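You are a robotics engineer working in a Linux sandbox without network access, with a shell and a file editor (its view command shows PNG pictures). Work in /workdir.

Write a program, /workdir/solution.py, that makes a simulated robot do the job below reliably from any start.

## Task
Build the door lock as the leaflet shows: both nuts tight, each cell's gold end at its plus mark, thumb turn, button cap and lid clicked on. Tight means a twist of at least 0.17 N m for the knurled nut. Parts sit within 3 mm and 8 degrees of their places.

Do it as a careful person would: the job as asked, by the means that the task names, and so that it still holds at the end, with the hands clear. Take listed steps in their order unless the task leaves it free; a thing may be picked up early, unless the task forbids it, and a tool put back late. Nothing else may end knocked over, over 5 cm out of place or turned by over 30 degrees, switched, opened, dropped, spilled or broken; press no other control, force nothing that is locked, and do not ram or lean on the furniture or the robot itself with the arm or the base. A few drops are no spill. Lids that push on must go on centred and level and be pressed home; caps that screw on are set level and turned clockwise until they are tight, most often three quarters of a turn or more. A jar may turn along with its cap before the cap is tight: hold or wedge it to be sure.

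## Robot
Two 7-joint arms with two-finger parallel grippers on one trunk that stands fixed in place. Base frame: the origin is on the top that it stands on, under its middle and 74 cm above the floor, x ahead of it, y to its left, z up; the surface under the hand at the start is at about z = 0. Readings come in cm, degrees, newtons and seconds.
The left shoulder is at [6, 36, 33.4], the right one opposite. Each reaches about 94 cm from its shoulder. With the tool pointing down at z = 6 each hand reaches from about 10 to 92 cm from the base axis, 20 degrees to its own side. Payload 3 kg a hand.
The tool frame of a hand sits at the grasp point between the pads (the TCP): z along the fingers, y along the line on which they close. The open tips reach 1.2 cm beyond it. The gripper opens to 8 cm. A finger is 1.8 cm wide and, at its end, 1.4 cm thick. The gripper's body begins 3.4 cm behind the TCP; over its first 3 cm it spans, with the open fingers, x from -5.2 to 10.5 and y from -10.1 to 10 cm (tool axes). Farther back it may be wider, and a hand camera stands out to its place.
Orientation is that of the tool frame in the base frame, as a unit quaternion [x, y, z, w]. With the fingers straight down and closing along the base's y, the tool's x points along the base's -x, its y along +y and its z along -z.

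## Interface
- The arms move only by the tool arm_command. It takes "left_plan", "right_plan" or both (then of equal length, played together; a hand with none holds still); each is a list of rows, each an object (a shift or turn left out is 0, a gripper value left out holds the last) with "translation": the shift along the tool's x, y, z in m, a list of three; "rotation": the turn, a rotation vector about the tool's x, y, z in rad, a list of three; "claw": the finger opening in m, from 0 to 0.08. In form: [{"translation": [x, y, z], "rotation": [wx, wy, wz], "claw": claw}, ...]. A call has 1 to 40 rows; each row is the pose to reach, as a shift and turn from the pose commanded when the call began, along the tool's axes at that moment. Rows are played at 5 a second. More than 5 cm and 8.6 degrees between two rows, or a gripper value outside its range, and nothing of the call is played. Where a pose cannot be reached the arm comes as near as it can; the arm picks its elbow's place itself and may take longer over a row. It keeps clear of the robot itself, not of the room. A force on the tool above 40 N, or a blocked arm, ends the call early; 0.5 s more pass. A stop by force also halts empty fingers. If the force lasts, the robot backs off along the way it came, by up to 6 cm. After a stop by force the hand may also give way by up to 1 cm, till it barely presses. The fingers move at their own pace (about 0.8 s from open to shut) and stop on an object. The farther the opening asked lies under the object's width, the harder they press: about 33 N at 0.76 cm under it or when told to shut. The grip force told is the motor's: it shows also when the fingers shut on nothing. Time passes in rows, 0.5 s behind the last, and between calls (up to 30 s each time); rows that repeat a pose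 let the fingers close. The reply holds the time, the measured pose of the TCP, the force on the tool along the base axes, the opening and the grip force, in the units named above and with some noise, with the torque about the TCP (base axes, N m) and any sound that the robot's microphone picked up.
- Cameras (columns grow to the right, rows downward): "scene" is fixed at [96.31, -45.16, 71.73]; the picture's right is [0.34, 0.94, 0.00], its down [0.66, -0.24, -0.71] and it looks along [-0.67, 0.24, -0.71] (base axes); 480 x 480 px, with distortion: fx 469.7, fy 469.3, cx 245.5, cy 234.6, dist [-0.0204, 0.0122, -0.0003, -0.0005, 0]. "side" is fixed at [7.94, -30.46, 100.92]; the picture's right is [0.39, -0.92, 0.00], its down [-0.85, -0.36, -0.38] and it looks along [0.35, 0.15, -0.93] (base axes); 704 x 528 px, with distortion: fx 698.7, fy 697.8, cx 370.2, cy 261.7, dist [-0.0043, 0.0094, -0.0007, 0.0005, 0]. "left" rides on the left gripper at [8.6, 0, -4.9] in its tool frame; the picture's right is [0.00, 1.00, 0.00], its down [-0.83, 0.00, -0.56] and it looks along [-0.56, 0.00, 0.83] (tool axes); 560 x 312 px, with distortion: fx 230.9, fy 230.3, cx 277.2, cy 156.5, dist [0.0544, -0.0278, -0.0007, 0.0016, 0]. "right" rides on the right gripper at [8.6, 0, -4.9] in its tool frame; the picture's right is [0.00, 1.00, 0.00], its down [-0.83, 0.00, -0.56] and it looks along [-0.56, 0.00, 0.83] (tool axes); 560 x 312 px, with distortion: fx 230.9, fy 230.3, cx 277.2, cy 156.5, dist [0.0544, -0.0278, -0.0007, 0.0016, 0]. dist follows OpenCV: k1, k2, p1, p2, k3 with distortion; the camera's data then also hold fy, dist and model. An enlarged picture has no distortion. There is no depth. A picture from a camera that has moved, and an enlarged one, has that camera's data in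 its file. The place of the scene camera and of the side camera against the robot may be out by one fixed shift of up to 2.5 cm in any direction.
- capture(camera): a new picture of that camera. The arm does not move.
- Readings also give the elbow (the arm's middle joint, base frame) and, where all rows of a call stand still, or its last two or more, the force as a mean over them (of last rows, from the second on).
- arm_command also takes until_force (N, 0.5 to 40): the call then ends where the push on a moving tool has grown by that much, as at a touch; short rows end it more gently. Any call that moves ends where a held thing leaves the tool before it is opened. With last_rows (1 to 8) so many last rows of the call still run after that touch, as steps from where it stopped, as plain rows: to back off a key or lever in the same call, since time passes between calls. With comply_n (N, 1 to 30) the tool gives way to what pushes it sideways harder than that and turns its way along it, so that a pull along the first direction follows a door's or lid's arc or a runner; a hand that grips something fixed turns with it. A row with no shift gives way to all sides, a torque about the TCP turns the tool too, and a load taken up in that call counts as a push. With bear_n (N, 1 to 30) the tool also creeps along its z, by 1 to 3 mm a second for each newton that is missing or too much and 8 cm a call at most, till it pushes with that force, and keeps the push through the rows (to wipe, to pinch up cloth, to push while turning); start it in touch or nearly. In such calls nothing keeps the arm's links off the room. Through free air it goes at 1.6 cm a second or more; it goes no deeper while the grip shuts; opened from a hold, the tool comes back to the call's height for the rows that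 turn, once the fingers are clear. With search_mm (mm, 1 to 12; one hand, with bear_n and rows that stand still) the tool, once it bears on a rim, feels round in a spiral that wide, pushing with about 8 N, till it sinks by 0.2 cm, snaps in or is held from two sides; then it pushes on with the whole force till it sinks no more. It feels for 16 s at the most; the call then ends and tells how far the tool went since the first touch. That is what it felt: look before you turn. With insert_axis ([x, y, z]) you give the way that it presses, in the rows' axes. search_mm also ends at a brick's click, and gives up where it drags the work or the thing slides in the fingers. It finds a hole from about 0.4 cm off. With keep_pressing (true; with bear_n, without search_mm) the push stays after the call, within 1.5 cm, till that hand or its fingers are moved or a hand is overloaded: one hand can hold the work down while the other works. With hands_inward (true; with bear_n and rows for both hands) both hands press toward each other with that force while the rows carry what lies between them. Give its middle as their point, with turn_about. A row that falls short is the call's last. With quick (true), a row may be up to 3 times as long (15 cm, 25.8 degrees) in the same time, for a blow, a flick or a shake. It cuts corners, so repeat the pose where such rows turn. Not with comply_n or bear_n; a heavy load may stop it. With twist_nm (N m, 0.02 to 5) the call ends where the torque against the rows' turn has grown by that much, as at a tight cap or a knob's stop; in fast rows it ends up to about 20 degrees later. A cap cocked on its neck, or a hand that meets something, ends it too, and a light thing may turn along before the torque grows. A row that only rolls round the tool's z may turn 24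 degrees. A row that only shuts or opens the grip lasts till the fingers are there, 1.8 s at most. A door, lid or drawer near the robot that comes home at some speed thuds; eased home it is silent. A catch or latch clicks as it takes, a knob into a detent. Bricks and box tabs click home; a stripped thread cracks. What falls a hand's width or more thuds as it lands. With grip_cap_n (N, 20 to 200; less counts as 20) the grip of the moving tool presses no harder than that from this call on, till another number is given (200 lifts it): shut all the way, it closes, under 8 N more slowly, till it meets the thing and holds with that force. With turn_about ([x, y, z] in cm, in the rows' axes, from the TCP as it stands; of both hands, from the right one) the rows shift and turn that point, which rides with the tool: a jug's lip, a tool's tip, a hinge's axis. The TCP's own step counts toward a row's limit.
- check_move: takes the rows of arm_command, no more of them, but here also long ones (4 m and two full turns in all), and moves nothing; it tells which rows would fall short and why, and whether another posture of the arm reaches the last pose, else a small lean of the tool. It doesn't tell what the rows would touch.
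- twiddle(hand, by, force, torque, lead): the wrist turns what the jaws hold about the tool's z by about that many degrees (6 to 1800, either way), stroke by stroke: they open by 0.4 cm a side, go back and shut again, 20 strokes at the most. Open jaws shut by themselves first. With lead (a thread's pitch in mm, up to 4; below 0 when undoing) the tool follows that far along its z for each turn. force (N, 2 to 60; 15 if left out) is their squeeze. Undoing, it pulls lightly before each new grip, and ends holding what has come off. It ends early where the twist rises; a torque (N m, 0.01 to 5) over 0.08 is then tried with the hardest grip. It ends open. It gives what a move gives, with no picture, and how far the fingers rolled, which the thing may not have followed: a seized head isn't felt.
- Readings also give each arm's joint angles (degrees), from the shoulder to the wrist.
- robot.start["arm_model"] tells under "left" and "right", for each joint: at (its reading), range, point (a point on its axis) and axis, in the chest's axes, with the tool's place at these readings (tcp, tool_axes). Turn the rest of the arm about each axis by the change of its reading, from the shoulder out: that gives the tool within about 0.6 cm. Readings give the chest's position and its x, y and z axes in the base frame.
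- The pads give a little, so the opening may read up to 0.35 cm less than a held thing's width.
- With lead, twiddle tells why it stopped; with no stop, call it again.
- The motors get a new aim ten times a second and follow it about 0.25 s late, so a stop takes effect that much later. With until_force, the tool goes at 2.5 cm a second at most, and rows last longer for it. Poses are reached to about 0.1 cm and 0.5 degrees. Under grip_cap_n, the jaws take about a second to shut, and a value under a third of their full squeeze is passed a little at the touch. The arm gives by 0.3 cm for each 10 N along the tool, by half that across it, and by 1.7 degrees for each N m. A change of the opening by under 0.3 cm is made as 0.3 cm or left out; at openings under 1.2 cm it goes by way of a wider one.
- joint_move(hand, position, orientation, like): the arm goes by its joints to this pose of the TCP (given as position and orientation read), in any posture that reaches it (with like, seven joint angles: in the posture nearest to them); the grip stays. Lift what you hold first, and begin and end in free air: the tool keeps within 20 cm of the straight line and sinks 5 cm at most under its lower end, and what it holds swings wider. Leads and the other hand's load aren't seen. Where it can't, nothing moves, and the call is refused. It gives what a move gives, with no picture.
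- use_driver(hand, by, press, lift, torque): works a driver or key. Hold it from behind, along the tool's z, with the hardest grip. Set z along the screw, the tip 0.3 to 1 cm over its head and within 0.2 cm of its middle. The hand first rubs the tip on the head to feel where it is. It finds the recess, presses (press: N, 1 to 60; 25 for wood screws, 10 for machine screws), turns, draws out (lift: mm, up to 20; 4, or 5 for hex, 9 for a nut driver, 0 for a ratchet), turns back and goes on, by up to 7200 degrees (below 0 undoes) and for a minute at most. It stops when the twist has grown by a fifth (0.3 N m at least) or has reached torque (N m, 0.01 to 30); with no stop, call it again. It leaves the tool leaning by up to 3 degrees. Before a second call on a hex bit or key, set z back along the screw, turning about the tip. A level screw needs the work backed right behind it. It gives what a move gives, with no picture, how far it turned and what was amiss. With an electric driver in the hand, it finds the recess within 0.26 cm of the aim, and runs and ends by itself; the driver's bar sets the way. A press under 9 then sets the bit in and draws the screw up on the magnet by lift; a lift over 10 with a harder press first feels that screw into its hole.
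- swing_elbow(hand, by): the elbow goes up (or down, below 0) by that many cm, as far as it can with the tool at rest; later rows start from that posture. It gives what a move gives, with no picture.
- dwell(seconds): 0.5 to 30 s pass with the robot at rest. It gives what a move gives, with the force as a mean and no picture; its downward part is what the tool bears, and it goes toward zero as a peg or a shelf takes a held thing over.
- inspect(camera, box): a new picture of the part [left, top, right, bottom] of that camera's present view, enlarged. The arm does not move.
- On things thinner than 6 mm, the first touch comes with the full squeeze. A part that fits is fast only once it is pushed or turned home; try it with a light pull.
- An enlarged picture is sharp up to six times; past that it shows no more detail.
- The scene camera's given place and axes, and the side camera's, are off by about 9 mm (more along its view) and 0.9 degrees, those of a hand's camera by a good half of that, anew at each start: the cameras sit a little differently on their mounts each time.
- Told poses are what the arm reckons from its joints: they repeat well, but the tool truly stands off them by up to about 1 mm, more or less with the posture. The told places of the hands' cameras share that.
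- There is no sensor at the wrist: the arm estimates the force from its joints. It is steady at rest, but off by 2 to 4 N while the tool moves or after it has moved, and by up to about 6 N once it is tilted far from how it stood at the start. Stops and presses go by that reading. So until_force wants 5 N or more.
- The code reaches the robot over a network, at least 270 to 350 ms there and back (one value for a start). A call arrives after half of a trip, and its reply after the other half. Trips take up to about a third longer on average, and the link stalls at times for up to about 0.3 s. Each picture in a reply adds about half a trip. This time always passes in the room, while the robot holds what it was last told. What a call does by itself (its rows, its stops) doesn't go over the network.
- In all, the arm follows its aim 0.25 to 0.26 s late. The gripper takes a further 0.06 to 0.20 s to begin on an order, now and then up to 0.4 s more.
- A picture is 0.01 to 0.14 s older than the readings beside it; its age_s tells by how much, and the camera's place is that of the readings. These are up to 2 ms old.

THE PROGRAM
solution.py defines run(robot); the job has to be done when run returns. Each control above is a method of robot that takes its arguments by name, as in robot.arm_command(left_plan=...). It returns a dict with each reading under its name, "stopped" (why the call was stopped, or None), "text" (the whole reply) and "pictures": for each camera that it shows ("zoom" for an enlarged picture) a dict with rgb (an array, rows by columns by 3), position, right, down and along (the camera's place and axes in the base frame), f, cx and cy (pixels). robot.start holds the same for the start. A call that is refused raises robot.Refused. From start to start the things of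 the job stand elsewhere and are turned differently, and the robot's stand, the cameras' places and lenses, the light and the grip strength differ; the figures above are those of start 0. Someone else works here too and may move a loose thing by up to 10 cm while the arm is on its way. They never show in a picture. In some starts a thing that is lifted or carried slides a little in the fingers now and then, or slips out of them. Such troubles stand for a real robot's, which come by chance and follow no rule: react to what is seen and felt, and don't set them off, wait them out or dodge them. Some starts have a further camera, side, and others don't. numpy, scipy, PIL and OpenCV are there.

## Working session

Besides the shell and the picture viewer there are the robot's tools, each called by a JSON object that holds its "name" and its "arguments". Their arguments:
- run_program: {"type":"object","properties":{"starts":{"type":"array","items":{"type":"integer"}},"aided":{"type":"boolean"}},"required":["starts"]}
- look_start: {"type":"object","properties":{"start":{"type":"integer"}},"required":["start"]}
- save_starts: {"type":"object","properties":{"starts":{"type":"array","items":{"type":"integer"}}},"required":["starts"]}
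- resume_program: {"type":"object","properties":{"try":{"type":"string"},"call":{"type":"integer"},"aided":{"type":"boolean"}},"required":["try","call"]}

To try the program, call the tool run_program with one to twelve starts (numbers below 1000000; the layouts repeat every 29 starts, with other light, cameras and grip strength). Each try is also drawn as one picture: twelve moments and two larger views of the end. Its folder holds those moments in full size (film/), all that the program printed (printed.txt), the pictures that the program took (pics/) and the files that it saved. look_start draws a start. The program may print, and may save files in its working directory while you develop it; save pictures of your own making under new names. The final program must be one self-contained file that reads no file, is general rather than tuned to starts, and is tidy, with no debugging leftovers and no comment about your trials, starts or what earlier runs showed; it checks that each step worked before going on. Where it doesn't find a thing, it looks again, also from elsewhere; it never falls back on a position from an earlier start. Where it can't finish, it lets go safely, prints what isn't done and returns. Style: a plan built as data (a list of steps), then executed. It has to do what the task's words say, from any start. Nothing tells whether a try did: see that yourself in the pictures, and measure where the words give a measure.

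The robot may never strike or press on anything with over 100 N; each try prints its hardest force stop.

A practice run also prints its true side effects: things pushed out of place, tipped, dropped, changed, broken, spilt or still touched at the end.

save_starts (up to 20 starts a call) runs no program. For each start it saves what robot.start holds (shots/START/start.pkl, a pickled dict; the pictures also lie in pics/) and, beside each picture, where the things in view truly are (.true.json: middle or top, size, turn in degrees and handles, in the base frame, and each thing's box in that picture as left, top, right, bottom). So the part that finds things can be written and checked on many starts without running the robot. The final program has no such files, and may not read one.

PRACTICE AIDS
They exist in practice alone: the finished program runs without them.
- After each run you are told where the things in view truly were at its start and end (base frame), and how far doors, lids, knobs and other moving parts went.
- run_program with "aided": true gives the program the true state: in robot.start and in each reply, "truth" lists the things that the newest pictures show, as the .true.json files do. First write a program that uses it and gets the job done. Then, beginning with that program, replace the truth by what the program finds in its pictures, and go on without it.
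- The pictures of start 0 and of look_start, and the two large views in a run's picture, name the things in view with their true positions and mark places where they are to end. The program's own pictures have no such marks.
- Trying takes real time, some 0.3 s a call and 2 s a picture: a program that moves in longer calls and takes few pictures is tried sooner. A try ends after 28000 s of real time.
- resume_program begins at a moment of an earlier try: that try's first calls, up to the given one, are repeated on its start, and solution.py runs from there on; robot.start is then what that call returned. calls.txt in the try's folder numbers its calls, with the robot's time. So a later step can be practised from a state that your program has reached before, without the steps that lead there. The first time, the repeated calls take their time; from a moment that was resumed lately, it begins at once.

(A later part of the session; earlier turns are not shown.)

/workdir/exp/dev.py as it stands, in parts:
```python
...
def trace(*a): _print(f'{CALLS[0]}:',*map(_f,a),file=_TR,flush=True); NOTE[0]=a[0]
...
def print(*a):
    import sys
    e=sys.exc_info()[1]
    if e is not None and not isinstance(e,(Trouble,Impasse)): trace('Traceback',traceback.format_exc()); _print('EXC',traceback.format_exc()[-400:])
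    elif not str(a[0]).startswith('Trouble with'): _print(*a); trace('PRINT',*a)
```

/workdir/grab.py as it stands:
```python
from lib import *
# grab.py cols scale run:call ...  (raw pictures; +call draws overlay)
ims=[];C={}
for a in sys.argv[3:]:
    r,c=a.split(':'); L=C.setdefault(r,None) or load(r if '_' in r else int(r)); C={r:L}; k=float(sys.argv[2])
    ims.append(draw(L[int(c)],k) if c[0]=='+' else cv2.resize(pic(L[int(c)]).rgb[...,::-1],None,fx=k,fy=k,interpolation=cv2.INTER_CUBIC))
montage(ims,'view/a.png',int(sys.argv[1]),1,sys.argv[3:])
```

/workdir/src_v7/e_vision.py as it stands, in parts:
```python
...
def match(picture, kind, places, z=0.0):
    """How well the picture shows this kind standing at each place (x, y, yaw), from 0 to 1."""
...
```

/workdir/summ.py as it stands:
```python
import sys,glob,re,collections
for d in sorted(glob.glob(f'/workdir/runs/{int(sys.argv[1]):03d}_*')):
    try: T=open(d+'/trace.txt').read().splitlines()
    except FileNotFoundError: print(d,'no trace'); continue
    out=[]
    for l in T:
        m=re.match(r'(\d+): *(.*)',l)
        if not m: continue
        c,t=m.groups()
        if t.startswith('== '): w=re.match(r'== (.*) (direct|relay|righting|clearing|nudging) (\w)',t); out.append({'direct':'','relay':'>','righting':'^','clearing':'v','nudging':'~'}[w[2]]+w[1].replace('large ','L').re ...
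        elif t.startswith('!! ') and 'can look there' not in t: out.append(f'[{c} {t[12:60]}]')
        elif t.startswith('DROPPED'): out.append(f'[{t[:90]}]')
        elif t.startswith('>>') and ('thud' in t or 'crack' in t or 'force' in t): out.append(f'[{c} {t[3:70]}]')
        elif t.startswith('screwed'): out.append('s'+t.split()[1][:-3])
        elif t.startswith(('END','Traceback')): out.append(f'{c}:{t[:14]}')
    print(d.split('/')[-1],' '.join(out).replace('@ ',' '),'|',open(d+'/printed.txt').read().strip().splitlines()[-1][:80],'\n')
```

{"name": "run_program", "arguments": {"starts": [52,53,54,55,56,57,58,59,60,61,62,63], "aided": true}}

```text
start 52: the program ran to its end; ended at 1525 s after 765 calls; force stops 0; side effects: none; picture: runs/040_start52/film.png
truly, at the start (base frame, cm): dead bolt middle [20.4, -24.4, 0.7], turned 152.0 degrees; round buzzer middle [56.4, -12.5, 0.7], turned 172.0 degrees; worm motor middle [10.7, 10.3, 0.9], turned 88.0 degrees; large gear middle [23.7, -2.9, 0.8], turned 168.0 degrees; small gear middle [43.7, 1.4, 0.8], turned 23.0 degrees; circuit board middle [8.1, -15.4, 0.8], turned -42.0 degrees; lock cover middle [59.3, -28.7, 2.3], turned -68.0 degrees; teal cell middle [10.3, 0.1, 0.7], turned 129.0 degrees; teal cell middle [32.2, 5.3, 1.2], turned -54.0 degrees; teal cell middle [15.1, -5.8, 0.7], turned 112.0 degrees; teal cell middle [36.7, -0.9, 1.2], turned -54.0 degrees; knurled nut middle [35.8, -46.4, 0.7], turned 148.0 degrees; knurled nut middle [48.2, -49.1, 0.7], turned -16.0 degrees; thumb turn middle [41.9, -33.4, 1.1], turned 177.0 degrees; red button cap middle [43.0, -26.3, 0.6], turned 149.0 degrees; battery lid middle [42.3, -7.6, 1.6], turned -30.0 degrees
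truly, at the end (base frame, cm): dead bolt middle [35.7, -24.2, 2.3], turned -45.0 degrees; round buzzer middle [39.2, -18.3, 2.3], turned 52.0 degrees; worm motor middle [35.2, -15.7, 2.5], turned -45.0 degrees; large gear middle [35.1, -18.7, 3.0], turned -104.0 degrees; small gear middle [37.6, -20.3, 3.0], turned -5.0 degrees; circuit board middle [30.0, -19.7, 3.0], turned -45.0 degrees; lock cover middle [34.4, -19.5, 3.9], turned -45.0 degrees; teal cell middle [28.8, -13.9, 2.3], turned 135.0 degrees; teal cell middle [27.5, -12.7, 2.3], turned -44.0 degrees; teal cell middle [26.3, -11.4, 2.3], turned 135.0 degrees; teal cell middle [25.0, -10.1, 2.3], turned -44.0 degrees; knurled nut middle [31.2, -15.6, 5.7], turned 177.0 degrees; knurled nut middle [40.7, -20.2, 5.7], turned 115.0 degrees; thumb turn middle [35.0, -18.7, 7.3], turned -45.0 degrees; red button cap middle [29.4, -19.6, 5.6], turned 32.0 degrees; battery lid middle [26.9, -12.0, 3.2], turned 135.0 degrees
The lock is built.

start 53: the program ran to its end; ended at 1555 s after 787 calls; force stops 0; side effects: none; picture: runs/040_start53/film.png
truly, at the start (base frame, cm): dead bolt middle [35.7, -39.7, 0.7], turned -82.0 degrees; round buzzer middle [61.0, -14.9, 0.7], turned -111.0 degrees; worm motor middle [37.5, 5.1, 0.9], turned 9.0 degrees; large gear middle [33.4, 10.7, 0.8], turned -92.0 degrees; small gear middle [17.4, 19.8, 0.8], turned -23.0 degrees; circuit board middle [15.0, 7.6, 0.8], turned 13.0 degrees; lock cover middle [68.2, -29.1, 2.3], turned 118.0 degrees; teal cell middle [14.9, -5.0, 0.7], turned 43.0 degrees; teal cell middle [31.4, -1.7, 1.0], turned -57.0 degrees; teal cell middle [25.4, -1.5, 0.7], turned -47.0 degrees; teal cell middle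 [37.0, -2.3, 1.2], turned -45.0 degrees; knurled nut middle [49.0, -28.5, 0.7], turned -37.0 degrees; knurled nut middle [29.8, -46.6, 0.7], turned 162.0 degrees; thumb turn middle [55.1, -17.2, 1.1], turned 124.0 degrees; red button cap middle [48.9, -15.1, 0.6], turned -55.0 degrees; battery lid middle [46.0, -5.7, 1.6], turned -58.0 degrees
truly, at the end (base frame, cm): dead bolt middle [35.7, -24.2, 2.3], turned -45.0 degrees; round buzzer middle [39.2, -18.3, 2.3], turned 114.0 degrees; worm motor middle [35.1, -15.6, 2.5], turned -44.0 degrees; large gear middle [35.0, -18.7, 3.0], turned 102.0 degrees; small gear middle [37.6, -20.3, 3.0], turned 84.0 degrees; circuit board middle [29.9, -19.7, 3.0], turned -45.0 degrees; lock cover middle [34.3, -19.5, 3.9], turned -45.0 degrees; teal cell middle [28.8, -13.9, 2.3], turned 135.0 degrees; teal cell middle [27.5, -12.7, 2.3], turned -45.0 degrees; teal cell middle [26.3, -11.4, 2.3], turned 135.0 degrees; teal cell middle [24.9, -10.2, 2.3], turned -45.0 degrees; knurled nut middle [31.2, -15.6, 5.7], turned -33.0 degrees; knurled nut middle [40.7, -20.2, 5.7], turned -43.0 degrees; thumb turn middle [35.0, -18.7, 7.3], turned 135.0 degrees; red button cap middle [29.3, -19.6, 5.6], turned 95.0 degrees; battery lid middle [26.9, -12.0, 3.2], turned -45.0 degrees
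The lock is built.

start 54: the program ran to its end; ended at 1618 s after 846 calls; force stops 0; side effects: none; picture: runs/040_start54/film.png
truly, at the start (base frame, cm): dead bolt middle [20.1, -26.1, 0.7], turned -150.0 degrees; round buzzer middle [42.7, -50.8, 0.7], turned 90.0 degrees; worm motor middle [16.0, -3.6, 0.9], turned -38.0 degrees; large gear middle [24.7, 18.8, 0.8], turned 18.0 degrees; small gear middle [8.3, -18.8, 0.8], turned 132.0 degrees; circuit board middle [21.2, 12.7, 0.8], turned 114.0 degrees; lock cover middle [68.7, -29.2, 2.3], turned -154.0 degrees; teal cell middle [20.5, -0.9, 0.7], turned 52.0 degrees; teal cell middle [37.0, 6.0, 0.7], turned 38.0 degrees; teal cell middle [34.1, -4.9, 1.0], turned 150.0 degrees; teal cell middle [41.5, -0.2, 0.7], turned 48.0 degrees; knurled nut middle [34.1, -38.9, 0.7], turned 114.0 degrees; knurled nut middle [54.2, -41.3, 0.7], turned -47.0 degrees; thumb turn middle [55.2, -25.2, 1.1], turned 153.0 degrees; red button cap middle [57.6, -13.3, 0.6], turned -90.0 degrees; battery lid middle [45.0, -12.5, 1.6], turned 56.0 degrees
truly, at the end (base frame, cm): dead bolt middle [35.8, -24.3, 2.3], turned -45.0 degrees; worm motor middle [35.1, -15.7, 2.5], turned -45.0 degrees; large gear middle [35.0, -18.7, 3.0], turned -114.0 degrees; small gear middle [37.6, -20.3, 3.0], turned -95.0 degrees; circuit board middle [29.9, -19.7, 3.0], turned -45.0 degrees; lock cover middle [34.4, -19.5, 3.9], turned -45.0 degrees; teal cell middle [24.9, -10.2, 2.3], turned -45.0 degrees; teal cell middle [27.5, -12.7, 2.3], turned -44.0 degrees; teal cell middle [28.8, -13.9, 2.3], turned 135.0 degrees; teal cell middle [26.3, -11.4, 2.3], turned 135.0 degrees; knurled nut middle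 [31.2, -15.6, 5.7], turned -128.0 degrees; knurled nut middle [40.7, -20.2, 5.7], turned 86.0 degrees; thumb turn middle [35.0, -18.7, 7.3], turned 135.0 degrees; red button cap middle [29.4, -19.6, 5.6], turned -166.0 degrees; battery lid middle [26.9, -12.0, 3.2], turned 135.0 degrees
The lock is built.

start 55: the program ran to its end; ended at 1694 s after 843 calls; force stops 0; side effects: none; picture: runs/040_start55/film.png
truly, at the start (base frame, cm): dead bolt middle [41.6, -40.9, 0.7], turned -57.0 degrees; round buzzer middle [20.4, -22.4, 0.7], turned 28.0 degrees; worm motor middle [10.2, 11.0, 0.9], turned 130.0 degrees; large gear middle [54.4, -17.0, 0.8], turned 171.0 degrees; small gear middle [22.6, 10.9, 0.8], turned 123.0 degrees; circuit board middle [17.9, 4.1, 0.8], turned 115.0 degrees; lock cover middle [72.3, -26.4, 2.3], turned -153.0 degrees; teal cell middle [20.7, -4.0, 0.7], turned -158.0 degrees; teal cell middle [35.8, 11.2, 0.7], turned -142.0 degrees; teal cell middle [34.3, 0.4, 1.2], turned -45.0 degrees; teal cell middle [25.5, -0.5, 0.7], turned -25.0 degrees; knurled nut middle [54.1, -25.2, 0.7], turned 44.0 degrees; knurled nut middle [48.7, -34.3, 0.7], turned -44.0 degrees; thumb turn middle [53.7, -7.0, 1.1], turned 48.0 degrees; red button cap middle [56.9, -30.7, 0.6], turned -44.0 degrees; battery lid middle [43.5, -7.4, 1.6], turned -45.0 degrees
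truly, at the end (base frame, cm): dead bolt middle [35.7, -24.3, 2.3], turned -45.0 degrees; round buzzer middle [39.2, -18.2, 2.3], turned 60.0 degrees; worm motor middle [35.2, -15.7, 2.5], turned -45.0 degrees; large gear middle [35.0, -18.7, 3.0], turned 40.0 degrees; small gear middle [37.5, -20.3, 3.0], turned -45.0 degrees; circuit board middle [30.0, -19.6, 3.0], turned -45.0 degrees; lock cover middle [34.4, -19.4, 3.9], turned -45.0 degrees; teal cell middle [27.5, -12.7, 2.3], turned -44.0 degrees; teal cell middle [26.3, -11.4, 2.3], turned 135.0 degrees; teal cell middle [25.0, -10.1, 2.3], turned -45.0 degrees; teal cell middle [28.8, -13.9, 2.3], turned 135.0 degrees; knurled nut middle [31.2, -15.6, 5.7], turned 87.0 degrees; knurled nut middle [40.7, -20.2, 5.7], turned 160.0 degrees; thumb turn middle [35.0, -18.7, 7.3], turned -45.0 degrees; red button cap middle [29.4, -19.5, 5.8], turned -86.0 degrees; battery lid middle [26.9, -12.0, 3.2], turned 135.0 degrees
The lock is built.

start 56: the program ran to its end; ended at 2295 s after 1117 calls; force stops 0; side effects: none; picture: runs/040_start56/film.png
truly, at the start (base frame, cm): dead bolt middle [47.7, -47.7, 0.7], turned 58.0 degrees; round buzzer middle [56.4, -24.4, 0.7], turned 9.0 degrees; worm motor middle [42.7, 0.0, 0.9], turned 146.0 degrees; large gear middle [23.6, 11.8, 0.8], turned -46.0 degrees; small gear middle [25.7, -24.7, 0.8], turned 153.0 degrees; circuit board middle [16.9, 22.1, 0.8], turned 21.0 degrees; lock cover middle [67.0, -29.1, 2.3], turned -168.0 degrees; teal cell middle [19.8, 2.2, 0.7], turned 121.0 degrees; teal cell middle [32.4, 2.5, 1.2], turned -40.0 degrees; teal cell middle [37.6, 8.5, 0.7], turned -173.0 degrees; teal cell middle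 [36.2, -7.8, 0.7], turned -94.0 degrees; knurled nut middle [26.9, -39.9, 0.7], turned -132.0 degrees; knurled nut middle [44.8, -33.9, 0.7], turned 21.0 degrees; thumb turn middle [59.1, -17.4, 1.1], turned 14.0 degrees; red button cap middle [44.8, -13.5, 0.6], turned -106.0 degrees; battery lid middle [49.0, -7.0, 1.6], turned 46.0 degrees
truly, at the end (base frame, cm): dead bolt middle [35.7, -24.3, 2.3], turned -45.0 degrees; round buzzer middle [39.2, -18.3, 2.3], turned -64.0 degrees; worm motor middle [35.1, -15.7, 2.5], turned -45.0 degrees; large gear middle [35.0, -18.8, 3.0], turned -165.0 degrees; small gear middle [37.6, -20.3, 3.0], turned -27.0 degrees; circuit board middle [30.0, -19.7, 3.0], turned -45.0 degrees; lock cover middle [34.4, -19.5, 3.8], turned -45.0 degrees; teal cell middle [26.3, -11.4, 2.3], turned 135.0 degrees; teal cell middle [24.9, -10.2, 2.3], turned -45.0 degrees; teal cell middle [27.5, -12.7, 2.3], turned 134.0 degrees; teal cell middle [28.8, -13.9, 2.3], turned 135.0 degrees; knurled nut middle [31.2, -15.6, 5.7], turned -6.0 degrees; knurled nut middle [40.7, -20.2, 5.7], turned 132.0 degrees; thumb turn middle [35.0, -18.7, 7.3], turned -46.0 degrees; red button cap middle [29.4, -19.6, 5.6], turned 0.0 degrees; battery lid middle [26.9, -12.0, 3.2], turned -45.0 degrees
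The lock is built.

start 57: the program ran to its end; ended at 57 s after 40 calls; force stops 0; side effects: none; picture: runs/040_start57/film.png
truly, at the start (base frame, cm): dead bolt middle [11.8, -20.5, 0.7], turned -121.0 degrees; round buzzer middle [22.9, -44.9, 0.7], turned -160.0 degrees; worm motor middle [27.0, -5.3, 0.9], turned -30.0 degrees; large gear middle [40.7, 6.6, 0.8], turned 57.0 degrees; small gear middle [51.5, 0.6, 0.8], turned -179.0 degrees; circuit board middle [41.1, -0.6, 0.8], turned -157.0 degrees; lock cover middle [45.3, -64.2, 2.3], turned 84.0 degrees; teal cell middle [41.5, -12.5, 0.7], turned -171.0 degrees; teal cell middle [50.6, -9.8, 0.7], turned -31.0 degrees; teal cell middle [51.4, -20.5, 0.7], turned -81.0 degrees; teal cell middle [44.6, -18.3, 1.2], turned -83.0 degrees; knurled nut middle [32.8, -49.0, 0.7], turned -153.0 degrees; knurled nut middle [17.6, -55.5, 0.7], turned 59.0 degrees; thumb turn middle [38.0, -50.3, 1.1], turned -92.0 degrees; red button cap middle [39.2, -29.3, 0.6], turned 129.0 degrees; battery lid middle [47.6, -30.3, 1.6], turned 26.0 degrees
truly, at the end (base frame, cm): dead bolt middle [11.8, -20.5, 0.7], turned -121.0 degrees; round buzzer middle [22.9, -44.9, 0.7], turned -160.0 degrees; worm motor middle [27.0, -5.3, 0.9], turned -30.0 degrees; large gear middle [40.7, 6.6, 0.8], turned 57.0 degrees; small gear middle [51.5, 0.6, 0.8], turned -179.0 degrees; circuit board middle [41.1, -0.6, 0.8], turned -157.0 degrees; lock cover middle [45.3, -64.2, 2.3], turned 84.0 degrees; teal cell middle [41.5, -12.5, 0.7], turned -171.0 degrees; teal cell middle [50.6, -9.8, 0.7], turned -31.0 degrees; teal cell middle [51.4, -20.5, 0.7], turned -81.0 degrees; teal cell middle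 [44.6, -18.3, 1.2], turned -83.0 degrees; knurled nut middle [32.8, -49.0, 0.7], turned -153.0 degrees; knurled nut middle [17.6, -55.5, 0.7], turned 59.0 degrees; thumb turn middle [38.0, -50.3, 1.1], turned -92.0 degrees; red button cap middle [39.2, -29.3, 0.6], turned 129.0 degrees; battery lid middle [47.6, -30.3, 1.6], turned 26.0 degrees
Stopped: the left camera does not show the base clearly.
Not done: cell, cell, cell, cell, buzzer, bolt, board, motor, large gear, small gear, cover, nut, nut, button cap, thumb turn, lid

start 58: the program ran to its end; ended at 1557 s after 809 calls; force stops 0; side effects: none; picture: runs/040_start58/film.png
truly, at the start (base frame, cm): dead bolt middle [28.7, -31.3, 0.7], turned -139.0 degrees; round buzzer middle [45.9, -28.9, 0.7], turned -72.0 degrees; worm motor middle [10.7, 4.1, 0.9], turned -37.0 degrees; large gear middle [14.5, -2.9, 0.8], turned -180.0 degrees; small gear middle [14.2, 10.2, 0.8], turned 46.0 degrees; circuit board middle [12.3, -10.2, 0.8], turned -30.0 degrees; lock cover middle [49.5, -51.3, 2.3], turned -156.0 degrees; teal cell middle [32.4, 13.5, 0.7], turned -160.0 degrees; teal cell middle [38.0, 8.2, 0.7], turned -147.0 degrees; teal cell middle [45.6, 0.3, 0.7], turned 60.0 degrees; teal cell middle [36.4, -1.3, 1.2], turned -53.0 degrees; knurled nut middle [51.1, -37.2, 0.7], turned 109.0 degrees; knurled nut middle [65.9, -31.8, 0.7], turned 31.0 degrees; thumb turn middle [49.8, -24.8, 1.1], turned 134.0 degrees; red button cap middle [52.4, -29.4, 0.6], turned 50.0 degrees; battery lid middle [43.4, -10.4, 1.6], turned -41.0 degrees
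truly, at the end (base frame, cm): dead bolt middle [35.7, -24.2, 2.3], turned -45.0 degrees; round buzzer middle [39.2, -18.2, 2.3], turned -159.0 degrees; worm motor middle [35.1, -15.7, 2.5], turned -45.0 degrees; large gear middle [35.1, -18.7, 3.0], turned -147.0 degrees; small gear middle [37.6, -20.3, 3.0], turned -23.0 degrees; circuit board middle [30.0, -19.7, 3.0], turned -45.0 degrees; lock cover middle [34.4, -19.5, 3.8], turned -45.0 degrees; teal cell middle [28.8, -13.9, 2.3], turned 135.0 degrees; teal cell middle [27.5, -12.7, 2.3], turned -45.0 degrees; teal cell middle [26.3, -11.4, 2.3], turned 135.0 degrees; teal cell middle [25.0, -10.1, 2.3], turned -44.0 degrees; knurled nut middle [31.2, -15.6, 5.7], turned 106.0 degrees; knurled nut middle [40.7, -20.2, 5.7], turned 159.0 degrees; thumb turn middle [35.0, -18.7, 7.3], turned -45.0 degrees; red button cap middle [29.4, -19.5, 5.6], turned -43.0 degrees; battery lid middle [26.9, -12.0, 3.2], turned 135.0 degrees
The lock is built.

start 59: the program ran to its end; ended at 1696 s after 876 calls; force stops 0; side effects: none; picture: runs/040_start59/film.png
truly, at the start (base frame, cm): dead bolt middle [31.1, -42.2, 0.7], turned -89.0 degrees; round buzzer middle [39.6, -33.0, 0.7], turned 2.0 degrees; worm motor middle [27.3, 12.5, 0.9], turned 42.0 degrees; large gear middle [20.4, 3.7, 0.8], turned 124.0 degrees; small gear middle [39.6, -9.5, 0.8], turned 177.0 degrees; circuit board middle [38.7, 2.7, 0.8], turned 80.0 degrees; lock cover middle [54.1, -60.4, 2.3], turned 11.0 degrees; teal cell middle [28.4, -3.9, 0.7], turned 77.0 degrees; teal cell middle [37.2, -4.5, 0.7], turned -136.0 degrees; teal cell middle [51.6, -13.3, 0.7], turned 99.0 degrees; teal cell middle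 [44.5, -17.8, 1.2], turned -90.0 degrees; knurled nut middle [33.0, -50.2, 0.7], turned 138.0 degrees; knurled nut middle [26.9, -62.4, 0.7], turned 78.0 degrees; thumb turn middle [40.0, -55.2, 1.1], turned -4.0 degrees; red button cap middle [43.9, -36.3, 0.6], turned 168.0 degrees; battery lid middle [47.0, -28.1, 1.6], turned -129.0 degrees
truly, at the end (base frame, cm): dead bolt middle [28.1, -32.5, 2.3], turned -90.0 degrees; round buzzer middle [34.8, -30.6, 2.3], turned -132.0 degrees; worm motor middle [33.7, -25.9, 2.5], turned -90.0 degrees; large gear middle [31.5, -28.0, 3.0], turned 81.0 degrees; small gear middle [32.2, -30.9, 3.0], turned 146.0 degrees; lock cover middle [30.4, -28.1, 3.9], turned -90.0 degrees; teal cell middle [30.6, -16.6, 2.3], turned 89.0 degrees; teal cell middle [30.5, -18.5, 2.3], turned -90.0 degrees; teal cell middle [30.6, -14.8, 2.3], turned -90.0 degrees; knurled nut middle [31.0, -23.1, 5.7], turned 123.0 degrees; knurled nut middle [34.5, -33.1, 5.7], turned 176.0 degrees; thumb turn middle [31.5, -28.0, 7.3], turned 90.0 degrees; red button cap middle [26.8, -24.6, 5.6], turned -28.0 degrees; battery lid middle [30.5, -17.5, 3.2], turned -90.0 degrees
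The lock is built.

start 60: the program ran to its end; ended at 69 s after 49 calls; force stops 0; side effects: none; picture: runs/040_start60/film.png
truly, at the start (base frame, cm): dead bolt middle [21.8, -61.5, 0.7], turned -125.0 degrees; round buzzer middle [18.7, -31.4, 0.7], turned 175.0 degrees; worm motor middle [30.6, -2.1, 0.9], turned 19.0 degrees; large gear middle [59.3, 3.3, 0.8], turned -114.0 degrees; small gear middle [26.0, 11.9, 0.8], turned -86.0 degrees; circuit board middle [15.5, -11.0, 0.8], turned 27.0 degrees; lock cover middle [44.9, -53.8, 2.3], turned -138.0 degrees; teal cell middle [41.8, -7.0, 0.7], turned -175.0 degrees; teal cell middle [42.8, 3.1, 0.7], turned 175.0 degrees; teal cell middle [44.5, -14.0, 1.2], turned -90.0 degrees; teal cell middle [50.5, -11.1, 0.7], turned 17.0 degrees; knurled nut middle [25.0, -45.7, 0.7], turned 124.0 degrees; knurled nut middle [32.0, -54.8, 0.7], turned 45.0 degrees; thumb turn middle [30.9, -39.7, 1.1], turned -89.0 degrees; red button cap middle [37.6, -38.7, 0.6], turned 97.0 degrees; battery lid middle [45.9, -39.2, 1.6], turned -162.0 degrees
truly, at the end (base frame, cm): dead bolt middle [21.8, -61.5, 0.7], turned -125.0 degrees; round buzzer middle [18.7, -31.4, 0.7], turned 175.0 degrees; worm motor middle [30.6, -2.1, 0.9], turned 19.0 degrees; large gear middle [59.3, 3.3, 0.8], turned -114.0 degrees; small gear middle [26.0, 11.9, 0.8], turned -86.0 degrees; circuit board middle [15.5, -11.0, 0.8], turned 27.0 degrees; lock cover middle [44.9, -53.8, 2.3], turned -138.0 degrees; teal cell middle [41.8, -7.0, 0.7], turned -175.0 degrees; teal cell middle [42.8, 3.1, 0.7], turned 175.0 degrees; teal cell middle [44.5, -14.0, 1.2], turned -90.0 degrees; teal cell middle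 [50.5, -11.1, 0.7], turned 17.0 degrees; knurled nut middle [25.0, -45.7, 0.7], turned 124.0 degrees; knurled nut middle [32.0, -54.8, 0.7], turned 45.0 degrees; thumb turn middle [30.9, -39.7, 1.1], turned -89.0 degrees; red button cap middle [37.6, -38.7, 0.6], turned 97.0 degrees; battery lid middle [45.9, -39.2, 1.6], turned -162.0 degrees
Stopped: the left camera does not show the base clearly.
Not done: cell, cell, cell, cell, buzzer, bolt, board, motor, large gear, small gear, cover, nut, nut, button cap, thumb turn, lid

start 61: the program ran to its end; ended at 1617 s after 845 calls; force stops 1, the hardest at 49 N; side effects: none; picture: runs/040_start61/film.png
truly, at the start (base frame, cm): dead bolt middle [30.8, -29.8, 0.7], turned -49.0 degrees; round buzzer middle [50.1, -40.6, 0.7], turned -43.0 degrees; worm motor middle [33.1, 8.4, 0.9], turned 131.0 degrees; large gear middle [18.9, 19.6, 0.8], turned 84.0 degrees; small gear middle [36.2, -8.4, 0.8], turned -33.0 degrees; circuit board middle [12.3, -23.3, 0.8], turned 77.0 degrees; lock cover middle [65.8, -31.5, 2.3], turned -5.0 degrees; teal cell middle [20.3, -1.2, 0.7], turned 82.0 degrees; teal cell middle [15.0, -5.9, 0.7], turned 78.0 degrees; teal cell middle [41.0, 4.9, 0.7], turned -176.0 degrees; teal cell middle [37.0, -2.3, 1.2], turned -45.0 degrees; knurled nut middle [48.2, -18.7, 0.7], turned -37.0 degrees; knurled nut middle [50.5, -34.1, 0.7], turned -94.0 degrees; thumb turn middle [58.1, -15.0, 1.1], turned 91.0 degrees; red button cap middle [45.8, -27.5, 0.6], turned -56.0 degrees; battery lid middle [43.8, -6.1, 1.6], turned -48.0 degrees
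truly, at the end (base frame, cm): dead bolt middle [35.6, -24.2, 2.3], turned -45.0 degrees; round buzzer middle [39.1, -18.2, 2.3], turned 61.0 degrees; worm motor middle [35.2, -15.7, 2.5], turned -45.0 degrees; large gear middle [35.0, -18.7, 3.0], turned -144.0 degrees; small gear middle [37.5, -20.3, 3.0], turned 116.0 degrees; circuit board middle [30.0, -19.7, 3.0], turned -45.0 degrees; lock cover middle [34.4, -19.5, 3.9], turned -45.0 degrees; teal cell middle [26.3, -11.4, 2.3], turned 135.0 degrees; teal cell middle [28.8, -13.9, 2.3], turned 134.0 degrees; teal cell middle [27.4, -12.7, 2.3], turned -46.0 degrees; teal cell middle [25.0, -10.2, 2.3], turned -45.0 degrees; knurled nut middle [31.2, -15.6, 5.7], turned 157.0 degrees; knurled nut middle [40.7, -20.2, 5.7], turned 41.0 degrees; thumb turn middle [35.0, -18.7, 7.3], turned 135.0 degrees; red button cap middle [29.4, -19.6, 5.6], turned 136.0 degrees; battery lid middle [26.9, -12.0, 3.2], turned -45.0 degrees
The lock is built.

start 62: the program ran to its end; ended at 1580 s after 828 calls; force stops 0; side effects: none; picture: runs/040_start62/film.png
truly, at the start (base frame, cm): dead bolt middle [19.5, -25.3, 0.7], turned 77.0 degrees; round buzzer middle [32.1, -28.9, 0.7], turned 165.0 degrees; worm motor middle [12.2, 4.1, 0.9], turned -170.0 degrees; large gear middle [21.3, 6.4, 0.8], turned -167.0 degrees; small gear middle [19.5, -0.7, 0.8], turned 171.0 degrees; circuit board middle [14.2, -5.3, 0.8], turned -35.0 degrees; lock cover middle [57.8, -45.5, 2.3], turned -67.0 degrees; teal cell middle [15.1, 13.9, 0.7], turned 26.0 degrees; teal cell middle [30.8, -1.8, 0.7], turned 101.0 degrees; teal cell middle [33.1, 11.5, 0.7], turned -91.0 degrees; teal cell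 middle [42.0, 3.6, 0.7], turned 23.0 degrees; knurled nut middle [41.7, -30.1, 0.7], turned -23.0 degrees; knurled nut middle [43.8, -25.4, 0.7], turned -99.0 degrees; thumb turn middle [56.2, -25.6, 1.1], turned 17.0 degrees; red button cap middle [55.1, -11.4, 0.6], turned -105.0 degrees; battery lid middle [45.2, -8.4, 1.6], turned 73.0 degrees
truly, at the end (base frame, cm): dead bolt middle [35.7, -24.3, 2.3], turned -45.0 degrees; round buzzer middle [39.2, -18.3, 2.3], turned -152.0 degrees; worm motor middle [35.2, -15.7, 2.5], turned -44.0 degrees; large gear middle [35.0, -18.7, 3.0], turned -156.0 degrees; small gear middle [37.6, -20.3, 3.0], turned -129.0 degrees; circuit board middle [30.0, -19.6, 3.0], turned -45.0 degrees; lock cover middle [34.4, -19.5, 3.9], turned -45.0 degrees; teal cell middle [28.8, -13.9, 2.3], turned 136.0 degrees; teal cell middle [26.3, -11.4, 2.3], turned 135.0 degrees; teal cell middle [27.6, -12.7, 2.3], turned -45.0 degrees; teal cell middle [25.0, -10.1, 2.3], turned 136.0 degrees; knurled nut middle [31.2, -15.6, 5.7], turned -146.0 degrees; knurled nut middle [40.7, -20.2, 5.7], turned 63.0 degrees; thumb turn middle [35.0, -18.7, 7.3], turned 135.0 degrees; red button cap middle [29.4, -19.5, 5.6], turned -179.0 degrees; battery lid middle [26.9, -12.0, 3.2], turned 135.0 degrees
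The lock is built.

start 63: the program ran to its end; ended at 1714 s after 856 calls; force stops 1, the hardest at 40 N; side effects: none; picture: runs/040_start63/film.png
truly, at the start (base frame, cm): dead bolt middle [25.7, -27.6, 0.7], turned -170.0 degrees; round buzzer middle [35.3, -35.4, 0.7], turned -143.0 degrees; worm motor middle [16.1, -20.1, 0.9], turned -51.0 degrees; large gear middle [18.9, 9.1, 0.8], turned -148.0 degrees; small gear middle [22.7, 0.6, 0.8], turned -98.0 degrees; circuit board middle [25.8, -6.7, 0.8], turned -124.0 degrees; lock cover middle [68.0, -29.0, 2.3], turned 51.0 degrees; teal cell middle [25.0, 15.4, 0.7], turned -158.0 degrees; teal cell middle [36.3, 7.7, 0.7], turned -103.0 degrees; teal cell middle [34.6, -2.6, 1.2], turned -57.0 degrees; teal cell middle [41.9, 2.2, 0.7], turned 179.0 degrees; knurled nut middle [56.1, -33.4, 0.7], turned 43.0 degrees; knurled nut middle [47.8, -34.3, 0.7], turned -7.0 degrees; thumb turn middle [62.5, -18.1, 1.1], turned 46.0 degrees; red button cap middle [51.7, -25.8, 0.6], turned 157.0 degrees; battery lid middle [50.4, -13.2, 1.6], turned -94.0 degrees
truly, at the end (base frame, cm): dead bolt middle [39.3, -27.8, 2.3], turned -46.0 degrees; round buzzer middle [42.7, -21.8, 2.3], turned -94.0 degrees; worm motor middle [38.6, -19.2, 2.5], turned -45.0 degrees; large gear middle [38.5, -22.3, 3.0], turned 37.0 degrees; small gear middle [41.1, -23.9, 3.0], turned 143.0 degrees; circuit board middle [33.5, -23.2, 3.0], turned -46.0 degrees; lock cover middle [37.9, -23.0, 3.9], turned -45.0 degrees; teal cell middle [32.4, -17.5, 2.3], turned 135.0 degrees; teal cell middle [29.7, -14.9, 2.3], turned 134.0 degrees; teal cell middle [28.5, -13.7, 2.3], turned -44.0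 degrees; teal cell middle [31.0, -16.2, 2.3], turned -45.0 degrees; knurled nut middle [34.7, -19.1, 5.7], turned -142.0 degrees; knurled nut middle [44.3, -23.7, 5.7], turned -22.0 degrees; thumb turn middle [38.5, -22.3, 7.3], turned -45.0 degrees; red button cap middle [32.9, -23.0, 5.6], turned -36.0 degrees; battery lid middle [30.4, -15.5, 3.2], turned -45.0 degrees
The lock is built.
```

```bash
cd /workdir; python summ.py 40 | sed 's/>cell cell/C/g' | cut -c1-700; for s in 57 60; do grep -v "hit\|examine" runs/040_start$s/trace.txt | cut -c1-200 | head -30; done; grep -A8 "== button cap" runs/040_start55/trace.txt | cut -c1-200; grep -E "pressed|seated|heard|snap" runs/040_start55/trace.txt | tail -12 | cut -c1-200
```

```text
040_start52 cell cell cell >cell [169 it is not under the hand] C buzzer bolt board motor Lgear Sgear cover >nut nut s2169 nut s2364 >cap cap [708 arm_command snap stopped in row 21 (left hand): the force on the to] turn [735 arm_command snap stopped in row 22 (left hand): the force on the to] lid [760 arm_command snap stopped in row 20 (left hand): the force on the to] 765:END cpu 53.37 | The lock is built. 

040_start53 cell cell C C buzzer bolt >board board motor Lgear Sgear cover nut s2202 >nut nut s2374 cap [727 arm_command snap stopped in row 20 (left hand): the force on the to] turn [755 arm_command snap stopped in row 26 (left hand): the force on the to] lid [782 arm_command snap stopped in row 21 (left hand): the force on the to] 787:END cpu 60.65 | The lock is built. 

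040_start54 cell cell [151 it is not under the hand] cell cell C buzzer bolt >board board motor Lgear Sgear cover >nut nut s2196 nut s2348 cap [789 arm_command snap stopped in row 23 (left hand): the force on the to] turn [816 arm_command snap stopped in row 21 (left hand): the force on the to] lid [841 arm_command snap stopped in row 20 (left hand): the force on the to] 846:END cpu 56.40 | The lock is built. 

040_start55 [56 no free way for the left arm] cell cell cell [142 there is no room for the fingers] C C buzzer >bolt [268 it is not under the hand] bolt >board board >motor motor Lgear Sgear cover nut s2161 nut s2392 >cap cap [787 arm_command snap stopped in row 20 (left hand): the force on the to] turn [813 arm_command snap stopped in row 27 (left hand): the force on the to] lid [838 arm_command snap stopped in row 21 (left hand): the force on the to] 843:END cpu 76.00 | The lock is built. 

040_start56 [64 no free way for the left arm] [64 no free way for the left arm] [101 joint_move was refused: it found no way there; n] cell cell C [293 it is not under the hand] cell C buzzer >bolt bolt [429 the left hand was stopped] [DROPPED bolt [51.99 -24.51 12.52] [([51.8, -23.8, 0.0], 0)]] bolt [454 joint_move thud stopped (left hand): the held thing left the tool; ] [454 the left arm was stopped on its way] [DROPPED bolt [41.14 -24.86 12.81] [([63.2, -20.8, 0.0], 0)]] >bolt bolt >board board >motor motor Lgear Sgear cover >nut nut s2218 nut [908 the right hand was stopped] [DROPPED nut [44.72 -34.05 4.51] [([31.2, -15.6, 5.0], 0), ([44.8, -33.8, 0.0], 0)]] ^nut@922 [926 it does not li

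040_start57 [26 the base is not in view] [29 the base is not in view] [32 the base is not in view] [35 the base is not in view] [38 the base is not in view] [38 the left camera does not show the base clearly] 40:END cpu 6.10 | Not done: cell, cell, cell, cell, buzzer, bolt, board, motor, large gear, small  

040_start58 cell cell cell cell buzzer bolt board [235 it does not lie as it did] board >motor [277 it is not under the hand] >motor motor Lgear Sgear cover >nut nut s2200 nut s2211 >cap cap [750 arm_command snap stopped in row 21 (left hand): the force on the to] turn [779 arm_command snap stopped in row 27 (left hand): the force on the to] lid [804 arm_command snap stopped in row 21 (left hand): the force on the to] 809:END cpu 51.93 | The lock is built. 

040_start59 cell cell cell C buzzer >bolt bolt board >motor motor Lgear Sgear >cover cover >nut nut s2164 >nut nut s2398 >cap cap [792 arm_command snap stopped in row 21 (left hand): the force on the to] >turn turn [845 arm_command snap stopped in row 22 (left hand): the force on the to] lid [871 arm_command snap stopped in row 22 (left hand): the force on the to] 876:END cpu 50.66 | The lock is built. 

040_start60 [4 the base is not in view] [6 the base is not in view] [8 the base is not in view] [10 the base is not in view] [35 the base is not in view] [38 the base is not in view] [41 the base is not in view] [44 the base is not in view] [47 the base is not in view] [47 the left camera does not show the base clearly] 49:END cpu 11.33 | Not done: cell, cell, cell, cell, buzzer, bolt, board, motor, large gear, small  

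040_start61 cell cell C C [226 arm_command None stopped in row 19 (left hand): the force on the to] buzzer bolt >board [288 it does not lie as it did] >board board >motor motor Lgear Sgear cover nut s2213 nut s2178 cap [767 arm_command snap stopped in row 20 (left hand): the force on the to] >turn turn [815 arm_command snap stopped in row 23 (left hand): the force on the to] lid [840 arm_command snap stopped in row 21 (left hand): the force on the to] 845:END cpu 47.30 | The lock is built. 

040_start62 cell [99 it is not under the hand] cell C C C >buzzer buzzer >bolt bolt board motor [402 joint_move was refused: it found no way there; n] Lgear Sgear cover nut s2153 nut s2187 cap [772 arm_command snap stopped in row 21 (left hand): the force on the to] turn [797 arm_command snap stopped in row 23 (left hand): the force on the to] lid [822 arm_command snap stopped in row 20 (left hand): the force on the to] 827:END cpu 61.71 | The lock is built. 

040_start63 [100 joint_move was refused: it found no way there; n] cell [154 arm_command None stopped in row 18 (left hand): the force on the to] cell C >cell [241 it is not under the hand] C buzzer bolt board >motor motor Lgear Sgear cover nut s2167 nut s2220 cap [798 arm_command snap stopped in row 20 (left hand): the force on the to] turn [825 arm_command snap stopped in row 28 (left hand): the force on the to] lid [850 arm_command snap stopped in row 21 (left hand): the force on the to] 855:END cpu 70.63 | The lock is built. 

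0: base [0.27, 0.29, 0.85, 0.88]
4: locate base [([0.3, 0.3, 1.6], 0.77), ([6.1, 0.4, 1.6], 0.31)]
4: leaflet [-1.50 26.80 0.00 0.00 0.00 0.00] 19.27
7: locate base [([-0.4, -0.2, 0.3], 0.82), ([3.9, 3.3, 1.9], 0.12)]
10: calibrated right [0.06 0.07 1.02 -0.71 0.07 -0.14] [30.47 -23.76 0.00] -89.94 -0.09 0.77 0.90 [0.75 -0.75 0.75 -0.75]
26: locate base [([1.7, -0.0, 0.1], 0.48), ([8.1, -0.0, 0.1], 0.27)]
26:    !! trouble: the base is not in view
29: locate base [([3.6, 0.0, 0.2], 0.48)]
29:    !! trouble: the base is not in view
32: locate base [([1.7, -0.0, 0.2], 0.51), ([8.1, -0.0, 0.1], 0.27)]
32:    !! trouble: the base is not in view
35: locate base [([1.8, -0.0, 0.1], 0.5), ([8.1, -0.0, 0.0], 0.27)]
35:    !! trouble: the base is not in view
38: locate base [([1.7, 0.0, 0.2], 0.5), ([8.1, 0.1, 0.1], 0.3)]
38:    !! trouble: the base is not in view
38:    !! trouble: the left camera does not show the base clearly
38: PRINT Stopped: the left camera does not show the base clearly.
40: PRINT Not done: cell, cell, cell, cell, buzzer, bolt, board, motor, large gear, small gear, cover, nut, nut, button cap, thumb turn, lid
40: END cpu 6.10
0: base [0.29, 0.31, 0.47, 0.86]
4: locate base [([1.7, -2.7, -2.2], 0.39), ([8.4, -3.0, -2.2], 0.28)]
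4:    !! trouble: the base is not in view
4: base [0.29, 0.31, 0.47, 0.78]
6: locate base [([1.8, -0.1, 0.2], 0.44), ([7.7, -0.1, 0.2], 0.28)]
6:    !! trouble: the base is not in view
6: base [0.29, 0.31, 0.47, 0.82]
8: locate base [([2.2, -0.2, 0.8], 0.44), ([8.1, -0.1, 0.8], 0.27)]
8:    !! trouble: the base is not in view
8: base [0.29, 0.31, 0.47, 0.83]
10: locate base [([3.6, 0.1, 1.3], 0.33), ([10.6, 0.3, 1.4], 0.21)]
10:    !! trouble: the base is not in view
10: base [0.29, 0.31, 0.47, 0.76]
12: locate base [([0.4, -0.5, 0.2], 0.8), ([6.3, -0.6, 0.2], 0.33)]
12: leaflet [2.00 26.80 0.00 0.00 0.00 1.50] 32.78
15: locate base [([0.6, 0.4, 0.1], 0.76), ([0.6, -4.6, -0.0], 0.16)]
18: calibrated right [-0.49 0.04 0.37 -0.04 0.20 -0.21] [30.40 -23.82 0.00] -90.92 -0.03 0.76 0.85 [0.73 -0.63 0.75 -0.71]
35: locate base [([3.4, 0.0, 1.0], 0.4), ([9.3, -1.2, -13.2], 0.09)]
35:    !! trouble: the base is not in view
38: locate base [([1.6, 0.1, 1.0], 0.49)]
38:    !! trouble: the base is not in view
41: locate base [([3.4, 0.1, 1.0], 0.44), ([9.1, -1.1, -13.8], 0.09)]
41:    !! trouble: the base is not in view
44: locate base [([3.4, 0.1, 1.0], 0.41), ([8.9, -1.3, -15.5], 0.1)]
44:    !! trouble: the base is not in view
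47: locate base [([3.4, 0.1, 1.0], 0.43), ([9.2, -1.2, -13.3], 0.11)]
47:    !! trouble: the base is not in view
47:    !! trouble: the left camera does not show the base clearly
47: PRINT Stopped: the left camera does not show the base clearly.
49: PRINT Not done: cell, cell, cell, cell, buzzer, bolt, board, motor, large gear, small gear, cover, nut, nut, button cap, thumb turn, lid
744: == button cap relay right 7.67 1.90 0.00 1493.00 daring 0.00 
748: examine button cap [56.93 -30.72 0.00] -2.05 0 ['0:0.79/0.95'] TRUE [-0.14 -0.01 0.00] -3 tilt 0
750: near [-0.01 -0.00 -0.04 0.00 0.00 0.36] 0.94 TRUE [-0.15 -0.01 -0.04] -2 tilt 0
752: grip [-0.01 0.00 0.01 -0.11 0.00 0.14] 1.79 1.90 [23.50]
755: in hand [0.02 0.00 -0.00 0.00 -0.01 0.18] 1.00 [0.02 0.00 -0.00 0.07 -0.08 0.40] 1.00 1.79
757: set down [0.03 0.02 -0.05] [-0.20 -0.20 3.40]
759: == button cap direct left 7.14 1.90 0.00 1526.00 daring 0.00 
767: examine button cap [52.47 -16.44 0.00] -30.01 0 ['0:0.90/1.07'] TRUE [-0.08 0.06 0.00] -3 tilt 0
769: near [-0.03 0.01 -0.07 0.00 0.00 -0.70] 0.94 TRUE [-0.10 0.09 -0.07] -4 tilt 0
771: grip [0.00 -0.04 -0.02 0.14 0.08 -0.00] 1.79 1.90 [23.90]
776: in hand [-0.01 0.00 -0.00 -0.01 -0.01 0.12] 0.98 [-0.01 -0.00 -0.00 -0.21 -0.10 0.30] 0.98 1.79
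777: host [0.00 0.11 -0.11 -0.00 -0.01 -0.01] 0.90
778: over seat [-0.01 0.04 -0.01 0.05 -0.16 0.26] [0.00 -1.00 1.10]
779: down True [0.00 0.00 0.56] [-1.60 -0.50 0.60] TRUE [-0.05 0.03 -0.61] -4 tilt 0
780: slid False [-0.03 -0.02 0.31] [-3.40 0.80 -0.40]
622: seated [-0.07 -0.05 0.09 0.08 0.61 -0.37] 0.94 1.00 1.00 TRUE [-0.09 0.02 0.00] 3 tilt 0
744: seated [-0.04 0.03 -0.00 -1.00 -0.04 -0.24] 0.90 1.00 1.00 TRUE [-0.04 0.02 0.00] 5 tilt 0
787:    >> arm_command snap stopped in row 20 (left hand): the force on the tool changed by as much as was asked; the commanded pose now lies on the row's line, as far along as the tool got
787: pressed [0.01 -0.04 0.30] [-1.40 -0.10 1.90] 0 TRUE [-0.05 0.03 -0.21] -4 tilt 0
790: seated [-0.01 -0.03 0.21 0.14 -0.04 -0.89] 0.93 1.00 1.00 TRUE [-0.13 -0.04 -0.20] -4 tilt 0
811: pressed [-0.01 -0.09 0.20] [-0.10 -0.20 2.10] -1 TRUE [-0.03 0.08 -0.16] 0 tilt 0
813:    >> arm_command snap stopped in row 27 (left hand): the force on the tool changed by as much as was asked; the commanded pose now lies on the row's line, as far along as the tool got
813: pressed [-0.08 0.12 0.06] [0.30 -0.40 1.10] 0 TRUE [-0.03 0.08 -0.06] 0 tilt 0
816: seated [-0.00 -0.05 0.01 -0.18 -0.66 -0.09] 1.00 0.80 0.81 TRUE [-0.07 0.01 0.00] -0 tilt 0
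838:    >> arm_command snap stopped in row 21 (left hand): the force on the tool changed by as much as was asked; the commanded pose now lies on the row's line, as far along as the tool got
838: pressed [-0.00 -0.04 0.10] [-0.10 -1.00 -0.40] 0 TRUE [-0.06 0.07 -0.04] 0 tilt 0
841: seated [0.06 -0.14 -0.26 -1.34 1.33 -0.41] 0.60 0.88 0.88 TRUE [-0.10 0.03 0.00] -0 tilt 0
```

```bash
cd /workdir; python grab.py 3 0.9 040_start57:25 040_start57:28 040_start57:7 040_start60:4 040_start60:34 040_start60:12 2>&1 | tail -1; python - <<'E'
import glob,re,collections
R=collections.defaultdict(list)
for d in sorted(glob.glob('runs/039_*')+glob.glob('runs/040_*')):
    cur=None
    for l in open(d+'/trace.txt'):
        m=re.match(r'\d+: == (.*) direct',l)
        if m: cur=m[1]
        m=re.match(r'\d+: pressed \[\S+ \S+ (\S+)\] \[.*?\] (\S+) TRUE \[\S+ \S+ (\S+)\]',l)
        if m and cur!='cell': R[cur].append(f'{m[1]}/{m[3]}'+'!'*(int(m[2])<0))
for k,v in R.items(): print(k,' '.join(v))
E
awk -F: '$1>=222 && $1<=232' runs/040_start61/trace.txt | cut -c1-210; awk -F: '$1>=149 && $1<=160' runs/040_start63/trace.txt | cut -c1-210
```

```text
KeyError: 25
button cap 0.17/-0.05 0.12/-0.13 0.19/-0.13 0.16/-0.13 0.18/-0.14 0.13/-0.12 0.13/-0.13 0.22/-0.14 0.18/-0.12 0.18/-0.11 0.18/-0.10 0.18/-0.14 0.31/-0.23! 0.21/-0.13 0.30/-0.21 0.23/-0.14 0.22/-0.12 0.20/-0.14 0.19/-0.10 0.22/-0.08 0.13/-0.10
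thumb turn 0.03/0.03 0.13/-0.17! -0.00/-0.07 0.02/-0.04 -0.02/-0.03 0.02/-0.06 0.10/-0.15! -0.02/-0.05 0.01/-0.07 0.07/-0.05 -0.02/0.01 0.01/-0.04 0.11/-0.08 0.22/-0.23! 0.07/-0.13 0.13/-0.10 0.20/-0.16! 0.06/-0.06 0.13/-0.12 0.19/-0.18! 0.04/-0.08 0.11/-0.10 0.12/-0.08 0.07/-0.01 0.16/-0.20! 0.06/-0.10
lid 0.07/0.04 0.09/-0.07 0.09/-0.04 0.06/-0.04 0.11/-0.09 0.07/0.01 0.05/-0.04 0.07/-0.02 0.09/-0.01 0.07/-0.02 0.11/-0.03 0.13/-0.07 0.15/-0.06 0.10/-0.04 0.12/-0.07 0.15/-0.04 0.10/-0.02 0.04/0.03 0.14/-0.04 0.13/-0.04
223: pressed [-0.01 -0.04 0.18] [-0.50 -2.00 1.10] 0 TRUE [-0.17 -0.00 -0.33] -4 tilt 35
226:    >> arm_command None stopped in row 19 (left hand): the force on the tool passed its limit at 49 N (the readings are from after the stop); the commanded pose is now the measured one
226: pressed [0.09 0.17 0.09] [1.30 1.30 3.30] 0 TRUE [-0.07 -0.00 -0.03] 1 tilt 39
229: host [0.11 0.02 -0.03 -0.01 0.00 -0.12] 0.85
229: seated [0.08 -0.08 0.19 -2.26 0.34 0.81] 0.97 0.91 0.49 TRUE [-0.13 0.06 0.00] 1 tilt 39
229: == buzzer direct right 8.88 1.40 0.00 408.60 daring 0.00 
149: pressed [0.02 0.03 0.50] [1.30 0.50 1.20] 0 TRUE [-0.15 0.15 -0.58] -0 tilt 12
151: pressed [-0.16 0.13 0.17] [0.60 -0.60 0.50] 0 TRUE [-0.05 0.15 -0.38] -1 tilt 15
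154:    >> arm_command None stopped in row 18 (left hand): the force on the tool passed its limit at 40 N (the readings are from after the stop); the commanded pose is now the measured one
154: pressed [-0.12 -0.00 0.08] [0.00 -0.50 1.50] 0 TRUE [-0.05 0.15 -0.08] -1 tilt 14
157: host [-0.06 -0.08 -0.03 -0.00 -0.01 0.15] 0.82
157: seated [0.01 -0.05 -0.00 -0.37 0.05 1.11] 0.92 0.99 0.56 TRUE [0.06 0.18 0.00] -1 tilt 14
157: == cell direct left 17.40 5.00 0.00 285.90 daring 0.00 
```

```bash
cd /workdir; python grab.py 3 0.9 040_start57:26 040_start57:29 040_start57:7 040_start60:4 040_start60:35 040_start60:12 2>&1 | tail -1
```

```text
(no output)
```

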